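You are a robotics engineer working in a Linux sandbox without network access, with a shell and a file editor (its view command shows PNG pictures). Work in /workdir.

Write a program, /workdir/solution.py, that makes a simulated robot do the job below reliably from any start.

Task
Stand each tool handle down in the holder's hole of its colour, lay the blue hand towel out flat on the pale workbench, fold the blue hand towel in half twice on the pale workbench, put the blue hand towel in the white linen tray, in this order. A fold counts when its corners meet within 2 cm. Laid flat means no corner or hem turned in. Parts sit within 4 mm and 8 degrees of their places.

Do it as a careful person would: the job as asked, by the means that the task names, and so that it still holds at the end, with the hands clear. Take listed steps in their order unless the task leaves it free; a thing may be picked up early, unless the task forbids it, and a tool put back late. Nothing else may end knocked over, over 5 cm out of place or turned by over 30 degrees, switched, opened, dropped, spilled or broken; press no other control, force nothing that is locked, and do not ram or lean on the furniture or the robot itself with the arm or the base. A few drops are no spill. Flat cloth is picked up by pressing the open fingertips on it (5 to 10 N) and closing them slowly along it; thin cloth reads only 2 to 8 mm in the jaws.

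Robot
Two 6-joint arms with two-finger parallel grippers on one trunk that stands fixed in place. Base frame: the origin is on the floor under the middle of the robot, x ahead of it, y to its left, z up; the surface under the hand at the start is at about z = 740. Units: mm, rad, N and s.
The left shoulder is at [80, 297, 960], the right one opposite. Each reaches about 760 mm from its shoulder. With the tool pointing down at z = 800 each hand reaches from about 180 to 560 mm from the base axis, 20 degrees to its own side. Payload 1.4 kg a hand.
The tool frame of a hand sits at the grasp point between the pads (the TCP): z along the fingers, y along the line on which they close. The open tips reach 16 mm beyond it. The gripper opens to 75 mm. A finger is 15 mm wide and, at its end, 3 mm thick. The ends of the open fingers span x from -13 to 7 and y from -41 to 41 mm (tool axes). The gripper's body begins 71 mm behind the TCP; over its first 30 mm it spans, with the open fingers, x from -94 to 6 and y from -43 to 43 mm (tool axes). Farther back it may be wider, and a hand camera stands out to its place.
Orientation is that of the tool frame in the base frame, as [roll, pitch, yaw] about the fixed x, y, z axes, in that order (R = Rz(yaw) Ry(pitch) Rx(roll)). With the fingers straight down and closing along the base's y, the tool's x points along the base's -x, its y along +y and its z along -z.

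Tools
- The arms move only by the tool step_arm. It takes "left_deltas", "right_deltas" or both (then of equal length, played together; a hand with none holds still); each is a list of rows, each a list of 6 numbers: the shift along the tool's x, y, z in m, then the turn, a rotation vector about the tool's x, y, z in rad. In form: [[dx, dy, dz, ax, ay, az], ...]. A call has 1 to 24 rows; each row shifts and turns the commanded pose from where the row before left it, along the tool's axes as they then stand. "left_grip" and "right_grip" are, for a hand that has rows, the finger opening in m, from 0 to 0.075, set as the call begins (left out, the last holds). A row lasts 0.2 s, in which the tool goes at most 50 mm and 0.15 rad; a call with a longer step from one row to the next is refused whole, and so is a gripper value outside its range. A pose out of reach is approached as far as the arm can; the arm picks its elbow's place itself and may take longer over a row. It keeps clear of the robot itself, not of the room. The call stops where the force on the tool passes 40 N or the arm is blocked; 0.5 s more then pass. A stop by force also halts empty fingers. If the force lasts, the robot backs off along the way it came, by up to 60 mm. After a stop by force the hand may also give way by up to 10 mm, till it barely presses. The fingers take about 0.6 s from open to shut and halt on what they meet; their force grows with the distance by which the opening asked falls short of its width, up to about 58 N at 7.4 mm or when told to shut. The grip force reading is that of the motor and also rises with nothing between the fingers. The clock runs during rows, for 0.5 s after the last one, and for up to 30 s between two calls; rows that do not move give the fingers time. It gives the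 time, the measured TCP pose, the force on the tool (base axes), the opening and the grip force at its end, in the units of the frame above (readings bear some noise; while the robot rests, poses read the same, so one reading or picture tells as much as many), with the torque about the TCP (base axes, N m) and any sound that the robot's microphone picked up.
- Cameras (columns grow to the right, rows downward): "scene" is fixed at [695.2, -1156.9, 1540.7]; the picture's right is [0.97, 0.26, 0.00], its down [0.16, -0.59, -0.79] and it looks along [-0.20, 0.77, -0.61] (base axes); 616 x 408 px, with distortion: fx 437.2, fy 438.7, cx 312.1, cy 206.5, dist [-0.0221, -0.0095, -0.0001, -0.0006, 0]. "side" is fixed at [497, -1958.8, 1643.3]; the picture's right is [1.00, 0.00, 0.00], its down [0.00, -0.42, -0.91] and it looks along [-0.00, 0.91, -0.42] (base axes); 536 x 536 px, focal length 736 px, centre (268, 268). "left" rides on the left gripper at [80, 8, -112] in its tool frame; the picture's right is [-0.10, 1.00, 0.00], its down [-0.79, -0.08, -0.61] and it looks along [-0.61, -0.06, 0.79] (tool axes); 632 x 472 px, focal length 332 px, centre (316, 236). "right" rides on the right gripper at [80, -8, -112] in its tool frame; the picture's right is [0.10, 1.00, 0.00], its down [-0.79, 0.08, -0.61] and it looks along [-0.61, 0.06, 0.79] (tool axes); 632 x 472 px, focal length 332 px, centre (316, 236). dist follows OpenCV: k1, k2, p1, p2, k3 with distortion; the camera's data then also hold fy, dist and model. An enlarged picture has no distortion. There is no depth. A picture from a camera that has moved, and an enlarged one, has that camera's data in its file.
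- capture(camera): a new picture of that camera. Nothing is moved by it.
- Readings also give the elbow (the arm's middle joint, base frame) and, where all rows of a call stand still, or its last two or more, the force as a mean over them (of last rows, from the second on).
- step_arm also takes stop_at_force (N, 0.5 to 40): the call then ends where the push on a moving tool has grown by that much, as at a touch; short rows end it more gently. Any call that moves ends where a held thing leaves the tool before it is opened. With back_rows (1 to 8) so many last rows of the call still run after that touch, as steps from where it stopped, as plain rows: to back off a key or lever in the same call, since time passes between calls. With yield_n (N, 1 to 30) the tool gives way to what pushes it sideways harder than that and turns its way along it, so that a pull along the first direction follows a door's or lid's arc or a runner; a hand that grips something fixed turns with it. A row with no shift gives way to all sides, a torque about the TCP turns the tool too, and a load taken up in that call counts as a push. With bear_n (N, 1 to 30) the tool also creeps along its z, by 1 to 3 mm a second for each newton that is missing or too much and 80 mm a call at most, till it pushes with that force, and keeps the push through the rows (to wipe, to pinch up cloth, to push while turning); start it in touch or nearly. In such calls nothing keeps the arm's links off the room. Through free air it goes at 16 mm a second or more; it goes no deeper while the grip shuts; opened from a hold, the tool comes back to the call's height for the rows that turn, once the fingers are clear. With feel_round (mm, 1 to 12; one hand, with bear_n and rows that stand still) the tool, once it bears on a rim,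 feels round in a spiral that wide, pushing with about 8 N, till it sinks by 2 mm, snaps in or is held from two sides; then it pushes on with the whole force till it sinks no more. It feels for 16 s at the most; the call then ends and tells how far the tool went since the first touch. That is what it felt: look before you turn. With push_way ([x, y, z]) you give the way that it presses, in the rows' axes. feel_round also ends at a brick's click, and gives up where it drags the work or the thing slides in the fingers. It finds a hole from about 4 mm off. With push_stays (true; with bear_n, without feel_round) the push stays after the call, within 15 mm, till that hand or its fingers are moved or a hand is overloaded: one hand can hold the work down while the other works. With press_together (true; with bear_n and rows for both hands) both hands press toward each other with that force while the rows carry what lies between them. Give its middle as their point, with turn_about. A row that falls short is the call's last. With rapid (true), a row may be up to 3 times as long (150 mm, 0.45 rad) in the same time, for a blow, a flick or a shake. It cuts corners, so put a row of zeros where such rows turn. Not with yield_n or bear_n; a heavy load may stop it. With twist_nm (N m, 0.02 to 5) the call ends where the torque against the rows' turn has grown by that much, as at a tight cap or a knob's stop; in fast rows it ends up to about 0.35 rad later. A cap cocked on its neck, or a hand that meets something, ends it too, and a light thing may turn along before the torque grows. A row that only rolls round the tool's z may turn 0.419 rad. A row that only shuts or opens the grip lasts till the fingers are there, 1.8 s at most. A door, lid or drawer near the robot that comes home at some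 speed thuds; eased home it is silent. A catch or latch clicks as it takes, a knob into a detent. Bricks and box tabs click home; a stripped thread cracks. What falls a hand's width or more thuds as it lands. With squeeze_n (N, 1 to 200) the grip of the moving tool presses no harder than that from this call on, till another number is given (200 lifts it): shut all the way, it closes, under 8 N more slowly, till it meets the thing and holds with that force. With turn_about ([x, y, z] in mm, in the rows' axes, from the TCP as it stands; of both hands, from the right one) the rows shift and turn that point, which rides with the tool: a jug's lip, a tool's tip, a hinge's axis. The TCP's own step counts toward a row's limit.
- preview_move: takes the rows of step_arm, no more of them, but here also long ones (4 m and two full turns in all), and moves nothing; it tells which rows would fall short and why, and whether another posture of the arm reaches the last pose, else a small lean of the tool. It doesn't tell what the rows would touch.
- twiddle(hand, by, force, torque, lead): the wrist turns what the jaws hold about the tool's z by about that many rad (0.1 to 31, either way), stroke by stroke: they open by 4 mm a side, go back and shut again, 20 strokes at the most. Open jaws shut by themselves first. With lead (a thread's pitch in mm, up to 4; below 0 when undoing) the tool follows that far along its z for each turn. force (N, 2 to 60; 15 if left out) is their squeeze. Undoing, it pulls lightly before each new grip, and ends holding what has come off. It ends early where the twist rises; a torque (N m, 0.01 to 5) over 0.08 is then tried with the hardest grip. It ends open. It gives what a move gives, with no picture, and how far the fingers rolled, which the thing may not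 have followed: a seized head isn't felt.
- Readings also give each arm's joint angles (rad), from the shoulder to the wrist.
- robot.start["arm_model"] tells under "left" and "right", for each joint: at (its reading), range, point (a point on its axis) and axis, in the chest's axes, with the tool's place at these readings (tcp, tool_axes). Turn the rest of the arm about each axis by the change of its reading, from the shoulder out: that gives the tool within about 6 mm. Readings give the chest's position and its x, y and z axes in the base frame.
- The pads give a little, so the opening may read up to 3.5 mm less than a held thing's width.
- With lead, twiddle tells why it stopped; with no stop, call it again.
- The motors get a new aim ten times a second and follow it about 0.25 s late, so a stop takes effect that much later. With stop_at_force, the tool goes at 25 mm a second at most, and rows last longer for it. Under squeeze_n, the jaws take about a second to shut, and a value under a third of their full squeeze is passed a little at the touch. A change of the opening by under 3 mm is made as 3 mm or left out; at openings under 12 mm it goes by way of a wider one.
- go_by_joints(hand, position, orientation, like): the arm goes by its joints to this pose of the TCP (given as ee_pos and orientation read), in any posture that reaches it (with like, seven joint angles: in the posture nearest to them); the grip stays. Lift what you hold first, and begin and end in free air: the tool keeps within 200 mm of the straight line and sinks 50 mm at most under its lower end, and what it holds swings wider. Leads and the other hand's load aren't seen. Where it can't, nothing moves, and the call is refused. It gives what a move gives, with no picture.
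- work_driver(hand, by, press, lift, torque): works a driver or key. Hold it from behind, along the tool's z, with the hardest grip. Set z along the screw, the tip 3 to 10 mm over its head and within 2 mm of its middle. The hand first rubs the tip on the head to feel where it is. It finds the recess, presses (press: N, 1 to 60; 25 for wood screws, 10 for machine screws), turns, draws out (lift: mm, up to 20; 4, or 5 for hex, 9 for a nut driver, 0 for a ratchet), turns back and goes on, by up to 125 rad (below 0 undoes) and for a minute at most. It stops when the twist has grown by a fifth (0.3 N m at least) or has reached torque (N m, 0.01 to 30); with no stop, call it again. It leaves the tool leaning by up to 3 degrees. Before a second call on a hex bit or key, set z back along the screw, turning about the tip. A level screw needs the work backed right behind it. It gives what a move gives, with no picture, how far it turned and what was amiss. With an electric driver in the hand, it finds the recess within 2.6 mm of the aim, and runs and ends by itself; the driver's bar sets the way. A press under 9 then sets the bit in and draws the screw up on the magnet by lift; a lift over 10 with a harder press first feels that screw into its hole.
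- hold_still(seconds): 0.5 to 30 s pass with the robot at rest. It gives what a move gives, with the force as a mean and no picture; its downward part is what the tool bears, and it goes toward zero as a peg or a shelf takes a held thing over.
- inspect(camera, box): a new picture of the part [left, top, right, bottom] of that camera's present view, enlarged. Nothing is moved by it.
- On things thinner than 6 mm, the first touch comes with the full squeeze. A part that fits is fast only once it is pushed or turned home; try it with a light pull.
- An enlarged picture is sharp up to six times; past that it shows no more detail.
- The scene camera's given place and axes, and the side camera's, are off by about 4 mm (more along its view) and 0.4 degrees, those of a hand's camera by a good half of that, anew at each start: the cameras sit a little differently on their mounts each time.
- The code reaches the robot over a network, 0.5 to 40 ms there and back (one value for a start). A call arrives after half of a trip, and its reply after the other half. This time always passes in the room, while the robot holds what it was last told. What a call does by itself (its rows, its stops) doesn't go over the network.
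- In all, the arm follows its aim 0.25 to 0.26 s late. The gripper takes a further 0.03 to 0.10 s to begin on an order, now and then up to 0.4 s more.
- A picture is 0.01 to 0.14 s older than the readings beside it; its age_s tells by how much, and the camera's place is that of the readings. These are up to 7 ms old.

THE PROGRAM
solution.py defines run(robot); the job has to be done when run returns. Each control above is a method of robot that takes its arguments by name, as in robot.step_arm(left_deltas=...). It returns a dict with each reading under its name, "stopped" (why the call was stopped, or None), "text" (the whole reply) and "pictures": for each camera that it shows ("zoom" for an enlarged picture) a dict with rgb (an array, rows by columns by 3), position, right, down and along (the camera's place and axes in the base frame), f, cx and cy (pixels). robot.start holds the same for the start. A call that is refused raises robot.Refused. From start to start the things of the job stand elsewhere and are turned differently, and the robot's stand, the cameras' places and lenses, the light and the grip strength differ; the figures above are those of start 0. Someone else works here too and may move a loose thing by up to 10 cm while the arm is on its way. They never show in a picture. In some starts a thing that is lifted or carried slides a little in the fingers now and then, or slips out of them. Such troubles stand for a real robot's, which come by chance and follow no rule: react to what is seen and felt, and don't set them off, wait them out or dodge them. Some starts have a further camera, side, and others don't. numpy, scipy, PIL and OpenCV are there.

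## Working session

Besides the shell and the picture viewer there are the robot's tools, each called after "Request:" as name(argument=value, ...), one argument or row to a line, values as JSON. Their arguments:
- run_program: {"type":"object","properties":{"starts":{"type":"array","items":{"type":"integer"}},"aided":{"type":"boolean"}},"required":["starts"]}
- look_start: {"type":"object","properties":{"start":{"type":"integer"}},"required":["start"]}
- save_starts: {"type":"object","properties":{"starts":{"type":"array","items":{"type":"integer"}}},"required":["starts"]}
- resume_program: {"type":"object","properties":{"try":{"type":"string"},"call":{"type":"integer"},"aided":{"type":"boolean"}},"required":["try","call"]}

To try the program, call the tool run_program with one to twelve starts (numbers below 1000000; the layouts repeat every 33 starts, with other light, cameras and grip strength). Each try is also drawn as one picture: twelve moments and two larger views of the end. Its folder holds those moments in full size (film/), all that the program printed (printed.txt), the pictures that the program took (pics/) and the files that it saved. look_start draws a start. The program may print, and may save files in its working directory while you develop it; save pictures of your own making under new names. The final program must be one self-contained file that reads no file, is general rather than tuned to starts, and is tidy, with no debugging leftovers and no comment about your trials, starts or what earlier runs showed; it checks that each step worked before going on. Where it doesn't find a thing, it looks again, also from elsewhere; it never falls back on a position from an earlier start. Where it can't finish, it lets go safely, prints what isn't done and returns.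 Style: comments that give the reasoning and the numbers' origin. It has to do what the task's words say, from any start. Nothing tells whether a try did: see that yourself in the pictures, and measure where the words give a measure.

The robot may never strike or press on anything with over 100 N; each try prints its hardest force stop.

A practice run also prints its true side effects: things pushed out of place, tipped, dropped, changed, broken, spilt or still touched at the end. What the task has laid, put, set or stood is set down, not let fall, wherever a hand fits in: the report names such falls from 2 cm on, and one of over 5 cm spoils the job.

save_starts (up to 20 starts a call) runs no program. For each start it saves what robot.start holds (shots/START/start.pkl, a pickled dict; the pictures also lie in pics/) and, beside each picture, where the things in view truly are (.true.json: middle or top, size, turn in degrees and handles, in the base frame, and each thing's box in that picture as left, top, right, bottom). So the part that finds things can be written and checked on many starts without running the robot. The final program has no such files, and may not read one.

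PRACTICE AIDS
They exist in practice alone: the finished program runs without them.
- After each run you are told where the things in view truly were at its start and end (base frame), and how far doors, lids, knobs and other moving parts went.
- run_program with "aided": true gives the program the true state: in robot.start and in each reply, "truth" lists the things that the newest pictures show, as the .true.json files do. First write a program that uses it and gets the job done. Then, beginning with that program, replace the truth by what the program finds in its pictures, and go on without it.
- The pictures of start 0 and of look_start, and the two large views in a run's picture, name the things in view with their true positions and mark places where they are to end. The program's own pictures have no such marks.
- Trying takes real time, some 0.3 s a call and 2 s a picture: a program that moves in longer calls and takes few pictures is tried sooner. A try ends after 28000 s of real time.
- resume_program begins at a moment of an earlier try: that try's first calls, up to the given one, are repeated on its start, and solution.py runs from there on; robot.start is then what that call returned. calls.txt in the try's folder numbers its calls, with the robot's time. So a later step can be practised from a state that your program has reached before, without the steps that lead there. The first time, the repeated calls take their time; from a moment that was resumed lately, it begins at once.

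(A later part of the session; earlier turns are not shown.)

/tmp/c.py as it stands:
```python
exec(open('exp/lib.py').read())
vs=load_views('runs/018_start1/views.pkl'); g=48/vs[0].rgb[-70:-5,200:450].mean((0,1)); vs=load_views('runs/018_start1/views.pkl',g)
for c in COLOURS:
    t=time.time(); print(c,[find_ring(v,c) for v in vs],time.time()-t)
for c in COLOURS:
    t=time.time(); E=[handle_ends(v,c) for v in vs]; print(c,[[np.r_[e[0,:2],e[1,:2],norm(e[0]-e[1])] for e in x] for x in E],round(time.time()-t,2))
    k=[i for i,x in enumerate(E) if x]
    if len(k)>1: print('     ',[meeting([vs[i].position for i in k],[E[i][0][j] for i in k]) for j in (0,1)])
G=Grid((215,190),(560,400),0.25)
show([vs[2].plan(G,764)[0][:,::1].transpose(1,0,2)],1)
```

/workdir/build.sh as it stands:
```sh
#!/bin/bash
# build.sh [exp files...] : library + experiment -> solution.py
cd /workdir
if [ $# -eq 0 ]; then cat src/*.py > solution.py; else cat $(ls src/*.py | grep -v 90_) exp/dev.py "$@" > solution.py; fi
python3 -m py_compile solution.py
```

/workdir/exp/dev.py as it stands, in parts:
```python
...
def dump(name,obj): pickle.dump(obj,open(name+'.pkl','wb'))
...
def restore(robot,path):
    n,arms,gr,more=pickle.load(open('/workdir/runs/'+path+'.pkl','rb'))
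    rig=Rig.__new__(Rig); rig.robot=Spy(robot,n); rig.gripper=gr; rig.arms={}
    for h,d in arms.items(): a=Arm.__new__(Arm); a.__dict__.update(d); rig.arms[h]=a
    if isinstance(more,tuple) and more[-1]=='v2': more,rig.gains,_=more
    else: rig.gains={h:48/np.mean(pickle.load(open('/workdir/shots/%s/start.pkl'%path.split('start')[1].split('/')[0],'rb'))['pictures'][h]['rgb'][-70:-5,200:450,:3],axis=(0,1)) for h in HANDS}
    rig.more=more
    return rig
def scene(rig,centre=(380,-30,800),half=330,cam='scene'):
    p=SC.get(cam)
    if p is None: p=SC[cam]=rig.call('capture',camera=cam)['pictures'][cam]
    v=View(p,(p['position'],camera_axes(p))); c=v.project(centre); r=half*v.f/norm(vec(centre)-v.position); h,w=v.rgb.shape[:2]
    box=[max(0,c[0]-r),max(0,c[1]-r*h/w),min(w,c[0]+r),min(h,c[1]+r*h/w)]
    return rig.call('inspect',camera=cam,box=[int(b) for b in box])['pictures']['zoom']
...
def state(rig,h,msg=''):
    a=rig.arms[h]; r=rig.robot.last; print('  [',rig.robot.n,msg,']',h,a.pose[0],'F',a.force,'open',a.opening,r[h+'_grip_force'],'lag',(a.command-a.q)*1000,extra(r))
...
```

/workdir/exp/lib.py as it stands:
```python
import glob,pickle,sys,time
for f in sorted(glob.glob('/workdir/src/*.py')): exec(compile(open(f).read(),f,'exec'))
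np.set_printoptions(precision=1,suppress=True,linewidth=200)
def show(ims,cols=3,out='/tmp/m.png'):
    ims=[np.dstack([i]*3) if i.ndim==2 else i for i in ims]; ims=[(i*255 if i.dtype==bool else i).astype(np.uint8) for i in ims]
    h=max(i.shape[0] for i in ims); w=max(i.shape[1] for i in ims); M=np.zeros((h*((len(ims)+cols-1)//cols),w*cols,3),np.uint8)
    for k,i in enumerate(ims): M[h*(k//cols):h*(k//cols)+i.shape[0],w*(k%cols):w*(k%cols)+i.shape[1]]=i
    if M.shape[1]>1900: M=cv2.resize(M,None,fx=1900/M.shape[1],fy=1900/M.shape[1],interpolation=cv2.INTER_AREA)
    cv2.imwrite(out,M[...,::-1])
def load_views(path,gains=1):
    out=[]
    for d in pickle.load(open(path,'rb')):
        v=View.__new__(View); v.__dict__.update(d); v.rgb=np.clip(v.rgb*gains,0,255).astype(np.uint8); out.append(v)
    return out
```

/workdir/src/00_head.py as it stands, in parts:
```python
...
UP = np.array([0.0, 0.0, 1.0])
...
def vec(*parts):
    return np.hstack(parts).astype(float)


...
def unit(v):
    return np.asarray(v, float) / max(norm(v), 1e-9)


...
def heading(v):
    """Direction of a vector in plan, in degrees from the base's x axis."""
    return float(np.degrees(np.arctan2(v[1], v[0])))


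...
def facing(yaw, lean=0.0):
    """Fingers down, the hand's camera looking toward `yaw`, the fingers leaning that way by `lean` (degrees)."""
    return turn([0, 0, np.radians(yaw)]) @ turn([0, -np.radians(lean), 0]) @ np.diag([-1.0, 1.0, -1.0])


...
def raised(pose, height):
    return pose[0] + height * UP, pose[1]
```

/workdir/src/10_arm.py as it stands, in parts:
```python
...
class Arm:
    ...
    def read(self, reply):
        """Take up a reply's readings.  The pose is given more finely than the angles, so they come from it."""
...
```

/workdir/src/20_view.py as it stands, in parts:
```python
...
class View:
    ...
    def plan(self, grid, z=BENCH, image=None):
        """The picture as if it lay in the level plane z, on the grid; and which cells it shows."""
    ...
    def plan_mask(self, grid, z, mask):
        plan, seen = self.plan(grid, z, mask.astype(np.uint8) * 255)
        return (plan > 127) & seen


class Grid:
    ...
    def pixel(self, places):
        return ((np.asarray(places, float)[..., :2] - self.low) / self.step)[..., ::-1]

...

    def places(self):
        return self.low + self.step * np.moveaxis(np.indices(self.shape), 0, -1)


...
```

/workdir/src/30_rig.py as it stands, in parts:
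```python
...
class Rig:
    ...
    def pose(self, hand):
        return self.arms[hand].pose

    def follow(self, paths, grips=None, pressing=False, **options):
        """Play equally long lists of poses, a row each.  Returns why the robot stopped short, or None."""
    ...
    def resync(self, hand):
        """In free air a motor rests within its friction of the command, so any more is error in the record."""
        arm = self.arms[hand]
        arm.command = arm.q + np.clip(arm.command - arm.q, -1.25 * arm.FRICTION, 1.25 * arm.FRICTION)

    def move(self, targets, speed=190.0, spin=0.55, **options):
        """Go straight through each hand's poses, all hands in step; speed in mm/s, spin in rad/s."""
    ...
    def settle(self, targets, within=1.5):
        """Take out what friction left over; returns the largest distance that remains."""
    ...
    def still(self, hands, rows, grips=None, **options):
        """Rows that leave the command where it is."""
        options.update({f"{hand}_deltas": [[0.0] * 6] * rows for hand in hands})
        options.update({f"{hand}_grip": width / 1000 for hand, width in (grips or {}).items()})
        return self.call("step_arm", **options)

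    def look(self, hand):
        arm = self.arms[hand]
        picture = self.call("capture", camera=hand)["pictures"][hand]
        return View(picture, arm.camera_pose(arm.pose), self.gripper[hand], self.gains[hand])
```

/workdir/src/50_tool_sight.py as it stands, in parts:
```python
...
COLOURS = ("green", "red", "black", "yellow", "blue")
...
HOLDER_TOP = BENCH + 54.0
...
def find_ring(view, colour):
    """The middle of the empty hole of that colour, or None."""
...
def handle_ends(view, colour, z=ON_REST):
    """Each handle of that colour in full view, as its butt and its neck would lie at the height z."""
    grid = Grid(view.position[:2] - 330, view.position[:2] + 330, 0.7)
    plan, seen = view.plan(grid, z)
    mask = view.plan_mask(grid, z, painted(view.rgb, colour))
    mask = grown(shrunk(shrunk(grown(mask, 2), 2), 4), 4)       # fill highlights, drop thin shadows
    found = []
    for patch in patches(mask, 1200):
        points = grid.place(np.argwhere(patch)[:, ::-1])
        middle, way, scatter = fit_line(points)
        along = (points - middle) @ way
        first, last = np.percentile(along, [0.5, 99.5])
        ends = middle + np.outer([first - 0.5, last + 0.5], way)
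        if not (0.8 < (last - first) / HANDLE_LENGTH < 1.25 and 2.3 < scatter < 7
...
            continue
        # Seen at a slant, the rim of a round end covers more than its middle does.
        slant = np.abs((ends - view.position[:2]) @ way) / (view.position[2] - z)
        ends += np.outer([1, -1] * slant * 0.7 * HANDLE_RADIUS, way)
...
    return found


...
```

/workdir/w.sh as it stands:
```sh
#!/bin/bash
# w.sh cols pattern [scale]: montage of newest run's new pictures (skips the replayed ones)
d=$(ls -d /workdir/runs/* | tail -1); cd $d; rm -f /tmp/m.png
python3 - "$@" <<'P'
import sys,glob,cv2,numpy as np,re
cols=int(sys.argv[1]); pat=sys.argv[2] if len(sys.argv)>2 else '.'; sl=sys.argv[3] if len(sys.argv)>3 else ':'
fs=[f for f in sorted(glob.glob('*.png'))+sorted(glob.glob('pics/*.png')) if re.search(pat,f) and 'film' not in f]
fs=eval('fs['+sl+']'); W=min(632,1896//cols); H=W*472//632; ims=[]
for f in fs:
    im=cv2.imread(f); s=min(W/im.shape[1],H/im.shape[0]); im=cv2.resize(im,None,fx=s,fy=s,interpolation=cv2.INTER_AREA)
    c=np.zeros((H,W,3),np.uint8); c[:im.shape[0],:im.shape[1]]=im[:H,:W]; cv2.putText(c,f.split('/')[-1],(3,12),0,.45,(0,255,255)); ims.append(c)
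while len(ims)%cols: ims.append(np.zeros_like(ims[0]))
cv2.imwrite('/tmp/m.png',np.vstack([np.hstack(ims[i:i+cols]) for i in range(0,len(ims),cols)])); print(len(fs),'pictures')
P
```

View /tmp/m.png

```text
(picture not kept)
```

```bash
cd /workdir; python3 - <<'P'
p='/workdir/src/50_tool_sight.py'; s=open(p).read()
s=s.replace('''    seen = view.plan(grid, z)[1]
    mask = view.plan_mask(grid, z, painted''','''    plan, seen = view.plan(grid, z)
    mask = view.plan_mask(grid, z, painted''')
i=s.index("        beyond = np.rint("); j=s.index("        if not (0.8 <")
s=s[:i]+s[j:]
s=s.replace(" and 2.3 < scatter < 7 and seen[tuple(beyond.T)].all()):",""" and 2.3 < scatter < 7
                and grid.sample(seen, ends + np.outer([-3, 3], way)).all()):""")
i=s.index("        # The handle tapers"); j=s.index("    return found")
s=s[:i]+'''        # Beyond the neck the steel ferrule stands out from what lies to either side of it.
        ferrule = []
        for end, out in zip(ends, (-way, way)):
            strip, aside = end + np.outer(np.arange(5, 16), out), 9 * vec(-out[1], out[0])
            steel, left, right = (np.log(grid.sample(plan, strip + k * aside) + 10.0)[:, 2] for k in (0, 1, -1))
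            ferrule.append(np.minimum(abs(steel - left), abs(steel - right)).mean())
        found.append(np.column_stack([ends if ferrule[1] > ferrule[0] else ends[::-1], [z, z]]))
'''+s[j:]
open(p,'w').write(s)
p='/workdir/src/20_view.py'; s=open(p).read()
s=s.replace('''    def places(self):''','''    def sample(self, image, places):
        cells = np.clip(np.rint(self.pixel(places)[..., ::-1]).astype(int), 0, np.array(self.shape) - 1)
        return image[cells[..., 0], cells[..., 1]]

    def places(self):''')
open(p,'w').write(s)
P
python3 /tmp/c.py | tail -8
cat > exp/t12.py <<'E'
def run(robot):
    rig=restore(robot,'018_start1/cp_over'); t=time.time(); h='left'; arm=rig.arms[h]; V=[]
    rig.move({h:(vec(400,310,870),facing(-90,-25))},grips={h:75}); v=rig.look(h)
    rings={c:find_ring(v,c) for c in COLOURS}; print(rings)
    L=28
    for c,x in (('green',339),('red',249)):
        rig.move({h:(vec(x,300,815),facing(-90,-L))},grips={h:75}); v=rig.look(h); V.append(v)
        butt,neck=handle_ends(v,c)[0]; print(c,butt,neck); way=unit(neck-butt)
        R=facing(heading(way),-L); g=(butt+60*way+10.5*UP,R)
        rig.move({h:raised(g,20)},grips={h:28}); rig.settle({h:raised(g,20)},1); rig.move({h:g},speed=50); print('miss',rig.settle({h:g},1),arm.pose[0]-g[0]); state(rig,h,'down')
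        rig.still([h],5,grips={h:0}); state(rig,h,'shut')
        p,r=arm.pose; local=r.T@(butt-p); axis=r.T@way; print('   local',local,axis)
        rig.move({h:raised(arm.pose,30)},speed=80); V.append(rig.look(h))
        R2=facing(0,90-L); hover=(vec(rings[c],HOLDER_TOP+12)-R2@local,R2)
        rig.move({h:[(vec(380,300,900),facing(-60,0)),(hover[0]+vec(-50,0,40),R2),hover]}); rig.settle({h:hover},1); V.append(rig.look(h)); state(rig,h,'hover')
        print('   truth',[x for k,x in rig.robot.truth.items() if k.startswith(c)], 'ring from hover',find_ring(V[-1],c))
        scene(rig,(480,310,820),150,'side')
        rig.move({h:raised(hover,-10)},speed=50)
        r=rig.still([h],8,bear_n=8,push_way=(R2.T@-UP).tolist(),feel_round=5); state(rig,h,'in'); print('   butt',arm.pose[0]+arm.pose[1]@local)
        V.append(rig.look(h)); scene(rig,(480,310,820),150,'side')
        rig.still([h],3,grips={h:28}); state(rig,h,'open'); rig.resync(h)
        rig.move({h:[(arm.pose[0]+vec(-30,0,15),R2),(arm.pose[0]+vec(-70,0,60),R2),(vec(380,300,900),facing(-60,0))]})
        scene(rig,(480,310,820),150,'side'); print('   truth',[x for k,x in rig.robot.truth.items() if k.startswith(c)])
    dump('views',[x.__dict__ for x in V]); print(time.time()-t)
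E
./build.sh exp/t12.py
```

```text
blue [array([511.8, 221.5]), array([510.2, 220.4]), array([509.8, 219. ]), None] 0.100494384765625
green [[array([339.6, 372.8, 340. , 265.7, 107.1])], [], [array([338.2, 371.1, 338.3, 264.9, 106.2])], [array([338.6, 371.6, 338.9, 265. , 106.6])]] 0.1
      [(array([339.4, 368.3, 782.5]), 0.5035894288280417), (array([339.2, 266.2, 771. ]), 0.7812526457242285)]
red [[], [], [], []] 0.1
black [[array([430.6, 372.1, 431. , 267.1, 105. ])], [], [], []] 0.11
yellow [[array([385. , 373.5, 385.4, 267.1, 106.4])], [], [array([383.8, 371.8, 383.6, 265. , 106.7])], []] 0.1
      [(array([380.3, 366.6, 792.8]), 0.18757209966501526), (array([381.5, 269.4, 785.9]), 0.3914811655259324)]
blue [[], [], [array([292.7, 371.1, 292.9, 265. , 106.1])], []] 0.1
```

Request:
resume_program(
  try="018_start1",
  call=37,
  aided=true,
)

```text
start 1: the program ran to its end; ended at 126 s after 51 calls; force stops 0; side effects: none; picture: runs/019_start1/film.png
truly, at the start (base frame, mm): clay tool holder middle [512.0, 290.0, 771.0], turned -90.0 degrees; red round brush middle [252.0, 295.0, 767.0], turned 135.0 degrees; blue flat brush middle [297.0, 296.0, 767.0], turned 135.0 degrees; green loop tool middle [342.0, 293.0, 767.0], turned 134.0 degrees; yellow ball tool middle [387.0, 295.0, 767.0], turned 139.0 degrees; black paddle tool middle [432.0, 294.0, 767.0], turned 137.0 degrees; blue hand towel middle [371.0, -108.0, 757.0], its own corners [[438.0, -85.0, 741.0], [466.0, -171.0, 789.0], [339.0, -223.0, 741.0], [176.0, -31.0, 734.0]], 35% lying open; pale workbench top [532.0, -100.0, 740.0], turned -90.0 degrees; kit tray top [396.0, -505.0, 744.0], turned -87.0 degrees; tool rest middle [342.0, 324.0, 757.0], turned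 -90.0 degrees; tool board middle [387.0, 290.0, 744.0], turned -90.0 degrees
truly, at the end (base frame, mm): clay tool holder middle [512.0, 290.0, 771.0], turned -90.0 degrees; red round brush middle [513.0, 326.0, 833.0], turned 2.0 degrees; blue flat brush middle [286.0, 295.0, 767.0], turned 149.0 degrees; green loop tool middle [475.0, 307.0, 755.0], turned -1.0 degrees; yellow ball tool middle [376.0, 293.0, 767.0], turned 153.0 degrees; black paddle tool middle [421.0, 292.0, 767.0], turned 151.0 degrees; blue hand towel middle [371.0, -108.0, 757.0], its own corners [[438.0, -85.0, 741.0], [466.0, -171.0, 789.0], [339.0, -223.0, 741.0], [176.0, -31.0, 734.0]], 35% lying open; pale workbench top [532.0, -100.0, 740.0], turned -90.0 degrees; kit tray top [396.0, -505.0, 744.0], turned -87.0 degrees; tool rest middle [332.0, 323.0, 757.0], turned -91.0 degrees; tool board middle [388.0, 290.0, 744.0], turned -90.0 degrees; white linen tray middle [396.0, -505.0, 755.0], turned -87.0 degrees
{'green': array([509.1, 364.3]), 'red': array([508.7, 327.9]), 'black': array([508.7, 291.9]), 'yellow': None, 'blue': None}
green [338.2 371.4 767. ] [338.5 264.  767. ]
miss 3.366912996565994 [ 2.4 -1.4  1.9]
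  [ 49 down ] left [340.8 310.1 779.4] F [-1.1  1.5  2.1] open 28.1 0.0 lag [ 2.8 13.8 -3.3  1.8 -7.3  2.9] []
  [ 50 shut ] left [340.8 310.2 779.3] F [-0.3  0.5  0.9] open 11.8 51.0 lag [ 3.5 16.  -5.9  4.4 -6.   4.6] []
   local [48.3 -2.5 39.5] [-0.9  0.  -0.5]
  [ 56 hover ] left [497.6 367.1 867. ] F [-0.6  0.9 -2.8] open 11.8 51.4 lag [  1.8 -15.  -13.2   8.8   0.    4.9] []
   truth [{'name': 'green loop tool', 'centre': [511.0, 365.0, 881.0], 'size': [19.0, 13.0, 154.0], 'yaw': 0.0, 'tilt': 1, 'foot_top_z': [804.0, 959.0]}] ring from hover [511.7 363.7]
  [ 60 in ] left [504.6 373.2 850.5] F [-2.6 -1.   9.3] open 11.8 51.0 lag [  49.2 -195.   -90.9  554.2  131.2    5.4] ['the left tool went since the first touch: [4.5, 1.0, -2.5]']
   butt [531.8 369.9 794.3]
  [ 63 open ] left [483.5 384.  806.2] F [-0.8 -1.2  4.5] open 27.8 0.5 lag [  72.5 -241.4  -92.5  439.2   96.3   19.1] []
   truth [{'name': 'green loop tool', 'centre': [475.0, 307.0, 756.0], 'size': [19.0, 13.0, 154.0], 'yaw': -1.0, 'tilt': 90, 'foot_top_z': [749.0, 762.0]}]
red [250.  372.8 767. ] [249.5 264.6 767. ]
miss 0.7667479825359692 [-0.1  0.8  0. ]
  [ 75 down ] left [249.6 313.5 777.5] F [ 0.2 -1.5 -0.6] open 28.3 0.1 lag [-2.9 -7.2  6.  -0.5 -6.5 -5.9] []
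  [ 76 shut ] left [249.6 313.3 777.7] F [ 0.5 -0.6  0.1] open 11.8 50.7 lag [-3.9 -6.4  5.2 -0.1 -6.7 -4.8] []
   local [47.6  0.1 37.2] [-0.9 -0.  -0.5]
  [ 80 hover ] left [497.9 327.7 865.7] F [-3.9  0.3  1.1] open 11.8 51.3 lag [ 6.3 14.8 -8.  -8.8  7.5  6.7] []
   truth [{'name': 'red round brush', 'centre': [509.0, 325.0, 880.0], 'size': [13.0, 13.0, 150.0], 'yaw': 0.0, 'tilt': 0, 'foot_top_z': [805.0, 955.0]}] ring from hover [513.6 329.1]
  [ 83 in ] left [499.6 326.2 815.5] F [0.8 0.4 6.1] open 11.8 51.1 lag [  -7.  -273.8  -89.8  551.8  -32.    -4.1] ['the left tool went since the first touch: [-2.0, -0.2, -1.0]']
   butt [520.  327.7 758.7]
  [ 86 open ] left [493.9 325.3 809.6] F [2.1 0.  7.5] open 27.8 0.1 lag [  -5.4 -276.7 -102.1  544.9  -24.9   -3.1] []
   truth [{'name': 'red round brush', 'centre': [513.0, 326.0, 833.0], 'size': [13.0, 13.0, 150.0], 'yaw': 2.0, 'tilt': 0, 'foot_top_z': [758.0, 908.0]}]
191.45480704307556
```

```bash
cd /workdir; ./w.sh 4 'left|zoom' -15:; sed -n 55,66p runs/019_start1/calls.txt | cut -c1-250
```

```text
15 pictures
55 58.8 s step_arm
56 58.8 s capture
57 58.9 s capture
58 58.9 s inspect
59 59.6 s step_arm
60 77.4 s step_arm
61 77.4 s capture
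62 77.5 s inspect
63 78.8 s step_arm
64 82.8 s step_arm
65 82.8 s inspect
66 84.8 s step_arm
```

View /tmp/m.png

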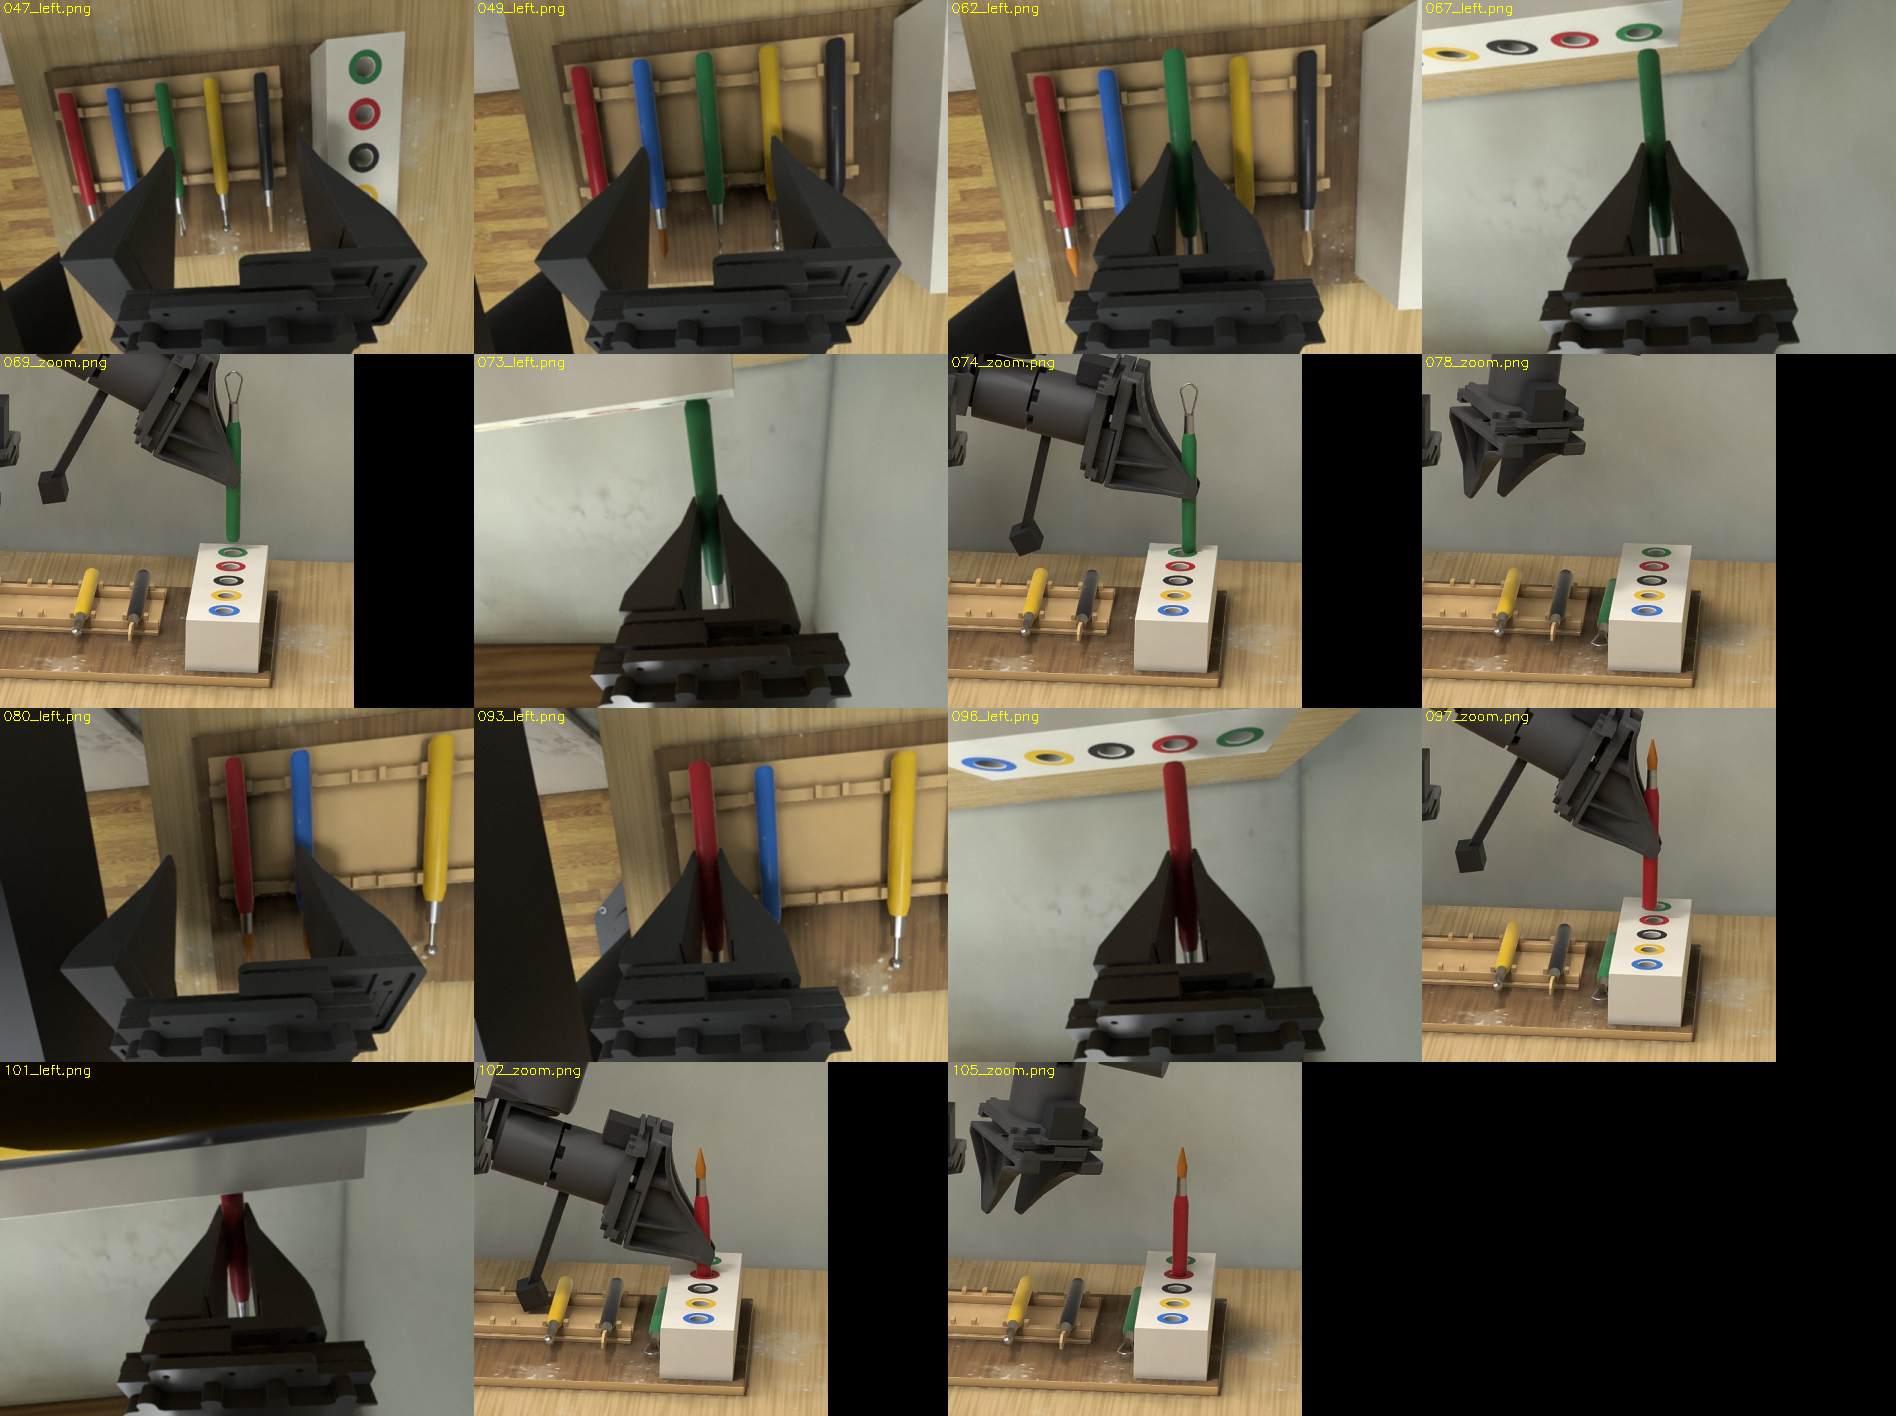

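```bash
cd /workdir; cat runs/019_start1/pics/069_zoom.json; echo; cat runs/019_start1/pics/068_side.json 2>/dev/null; cat > exp/t13.py <<'E'
def run(robot):
    rig=restore(robot,'018_start1/cp_over'); t=time.time(); h='left'; arm=rig.arms[h]; rng=np.random.default_rng(0)
    rig.move({h:(vec(380,300,900),facing(-60,0))})
    for P in ((vec(498,330,880),facing(0,62)),(vec(340,310,830),facing(-90,-28))):
      rig.move({h:P})
      for k in range(3):
        g=(P[0]+rng.normal(0,3,3),P[1]); out=[]
        for i in range(4):
            rig.follow({h:[g]}); out.append(arm.pose[0]-g[0])
        print('settle',*out,(arm.command-arm.q)*1000)
      for k in range(3):
        g=(P[0]+rng.normal(0,3,3),P[1]); out=[]; aim=g
        for i in range(3):
            rig.move({h:[(aim[0]+vec(-2,5,12),aim[1]),aim]},speed=45); miss=arm.pose[0]-g[0]; out.append(miss); aim=(aim[0]-miss,aim[1])
        rig.move({h:raised(aim,-12)},speed=40); out.append(arm.pose[0]-g[0]+12*UP)
        print('ilc   ',*out,(arm.command-arm.q)*1000)
    print(time.time()-t)
E
./build.sh exp/t13.py
```

```text
{"position": [604.8, -1917.9, 1600.0], "right": [0.9947, 0.1024, 0.0], "down": [0.0408, -0.3964, -0.9172], "along": [-0.094, 0.9124, -0.3985], "f": 4198.6, "cx": 88.4, "cy": 581.6, "age_s": 0.131}
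{"position": [604.8, -1917.9, 1600.0], "right": [0.9947, 0.1024, 0.0], "down": [0.0408, -0.3964, -0.9172], "along": [-0.094, 0.9124, -0.3985], "f": 736.3, "cx": 268.0, "cy": 268.0, "age_s": 0.134}
```

Request:
resume_program(
  try="018_start1",
  call=37,
)

```text
start 1: the program ran to its end; ended at 99 s after 51 calls; force stops 0; side effects: none; picture: runs/020_start1/film.png
truly, at the start (base frame, mm): clay tool holder middle [512.0, 290.0, 771.0], turned -90.0 degrees; red round brush middle [252.0, 295.0, 767.0], turned 135.0 degrees; blue flat brush middle [297.0, 296.0, 767.0], turned 135.0 degrees; green loop tool middle [342.0, 293.0, 767.0], turned 134.0 degrees; yellow ball tool middle [387.0, 295.0, 767.0], turned 139.0 degrees; black paddle tool middle [432.0, 294.0, 767.0], turned 137.0 degrees; blue hand towel middle [371.0, -108.0, 757.0], its own corners [[438.0, -85.0, 741.0], [466.0, -171.0, 789.0], [339.0, -223.0, 741.0], [176.0, -31.0, 734.0]], 35% lying open; pale workbench top [532.0, -100.0, 740.0], turned -90.0 degrees; kit tray top [396.0, -505.0, 744.0], turned -87.0 degrees; tool rest middle [342.0, 324.0, 757.0], turned -90.0 degrees; tool board middle [387.0, 290.0, 744.0], turned -90.0 degrees
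truly, at the end (base frame, mm): clay tool holder middle [512.0, 290.0, 771.0], turned -90.0 degrees; red round brush middle [252.0, 295.0, 767.0], turned 135.0 degrees; blue flat brush middle [297.0, 296.0, 767.0], turned 135.0 degrees; green loop tool middle [342.0, 293.0, 767.0], turned 134.0 degrees; yellow ball tool middle [387.0, 295.0, 767.0], turned 139.0 degrees; black paddle tool middle [432.0, 294.0, 767.0], turned 137.0 degrees; blue hand towel middle [371.0, -108.0, 757.0], its own corners [[438.0, -85.0, 741.0], [466.0, -171.0, 789.0], [339.0, -223.0, 741.0], [176.0, -31.0, 734.0]], 35% lying open; pale workbench top [532.0, -100.0, 740.0], turned -90.0 degrees; kit tray top [396.0, -505.0, 744.0], turned -87.0 degrees; tool rest middle [342.0, 324.0, 757.0], turned -90.0 degrees; tool board middle [387.0, 290.0, 744.0], turned -90.0 degrees; white linen tray middle [396.0, -505.0, 755.0], turned -87.0 degrees
settle [1.2 0.1 0.6] [ 1.2 -1.3  0.9] [-0.3  0.3 -0.8] [ 1.6 -0.1  2. ] [  3.3 -10.5  -5.5   3.   -0.7   2.6]
settle [ 1.4 -0.2  2.2] [-1.  -0.5 -2.4] [ 0.2 -0.9 -0.8] [-0.4 -0.5  0.8] [ 2.6 -7.9 12.9  0.9  7.5  3.6]
settle [0.  1.3 1.4] [-0.1  0.7 -0.7] [-0.1 -1.2 -0.9] [ 0.3  1.5 -0.7] [ -3.4 -14.8  -8.4   4.    4.2   5.6]
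ilc    [-0.6 -0.7  0.1] [ 2.  -0.3  0.6] [-1.4  0.1 -1.5] [-1.7  0.2 -0.7] [-5.6 12.6  6.6 -5.9 -6.6  0.2]
ilc    [-0.8  0.1 -1.1] [1.3 0.2 0.6] [-0.1 -0.9  1.8] [-1.1 -0.2 -2. ] [-5.8 11.7  8.6 -3.9 -7.5 -3.5]
ilc    [ 0.4 -1.2  1.2] [-0.7 -0.3 -1.5] [ 1.1 -0.3  1.6] [-2.4  1.9 -2. ] [-4.2 14.5  7.5 -7.8 -5.1  5.1]
settle [-0.1  0.1 -0.5] [ 0.4  1.1 -0.7] [-0.8  0.8 -0.2] [-0.3  0.2 -0.2] [  5.3 -12.3  11.1  -6.6  -6.3   5.5]
settle [ 3.6 -1.   2.1] [-1.4  0.6  0. ] [1.8 0.4 1.5] [ 0.1  0.8 -0.9] [ 6.2 13.1  6.5  1.3 -7.3  7.3]
settle [-0.   1.4 -0.4] [ 1.5 -0.5  0.5] [0.1 0.3 0. ] [-1.3 -0.3 -0.8] [  3.  -14.8  10.2  -8.8  -6.2   7.2]
ilc    [ 2.9 -0.6  0.8] [-0.3 -0.3  0.7] [ 1.9 -1.2  0.5] [-6.5  1.9 -2.4] [-6.2 12.7  6.3 -6.5 -6.4 -7.5]
ilc    [ 3.3 -1.3  1.1] [-0.1  0.5  0.1] [ 0.  -0.3  0.8] [-3.5  2.4 -2.4] [-3.5 15.   3.1  2.3 -7.5 -3.3]
ilc    [ 5.3 -1.4  1.2] [-4.   1.1 -1.4] [ 1.6 -0.5  0.5] [-3.1  0.7 -1.3] [ 3.7  6.6 13.9 -6.8 -7.5 -7.5]
87.57682847976685
```

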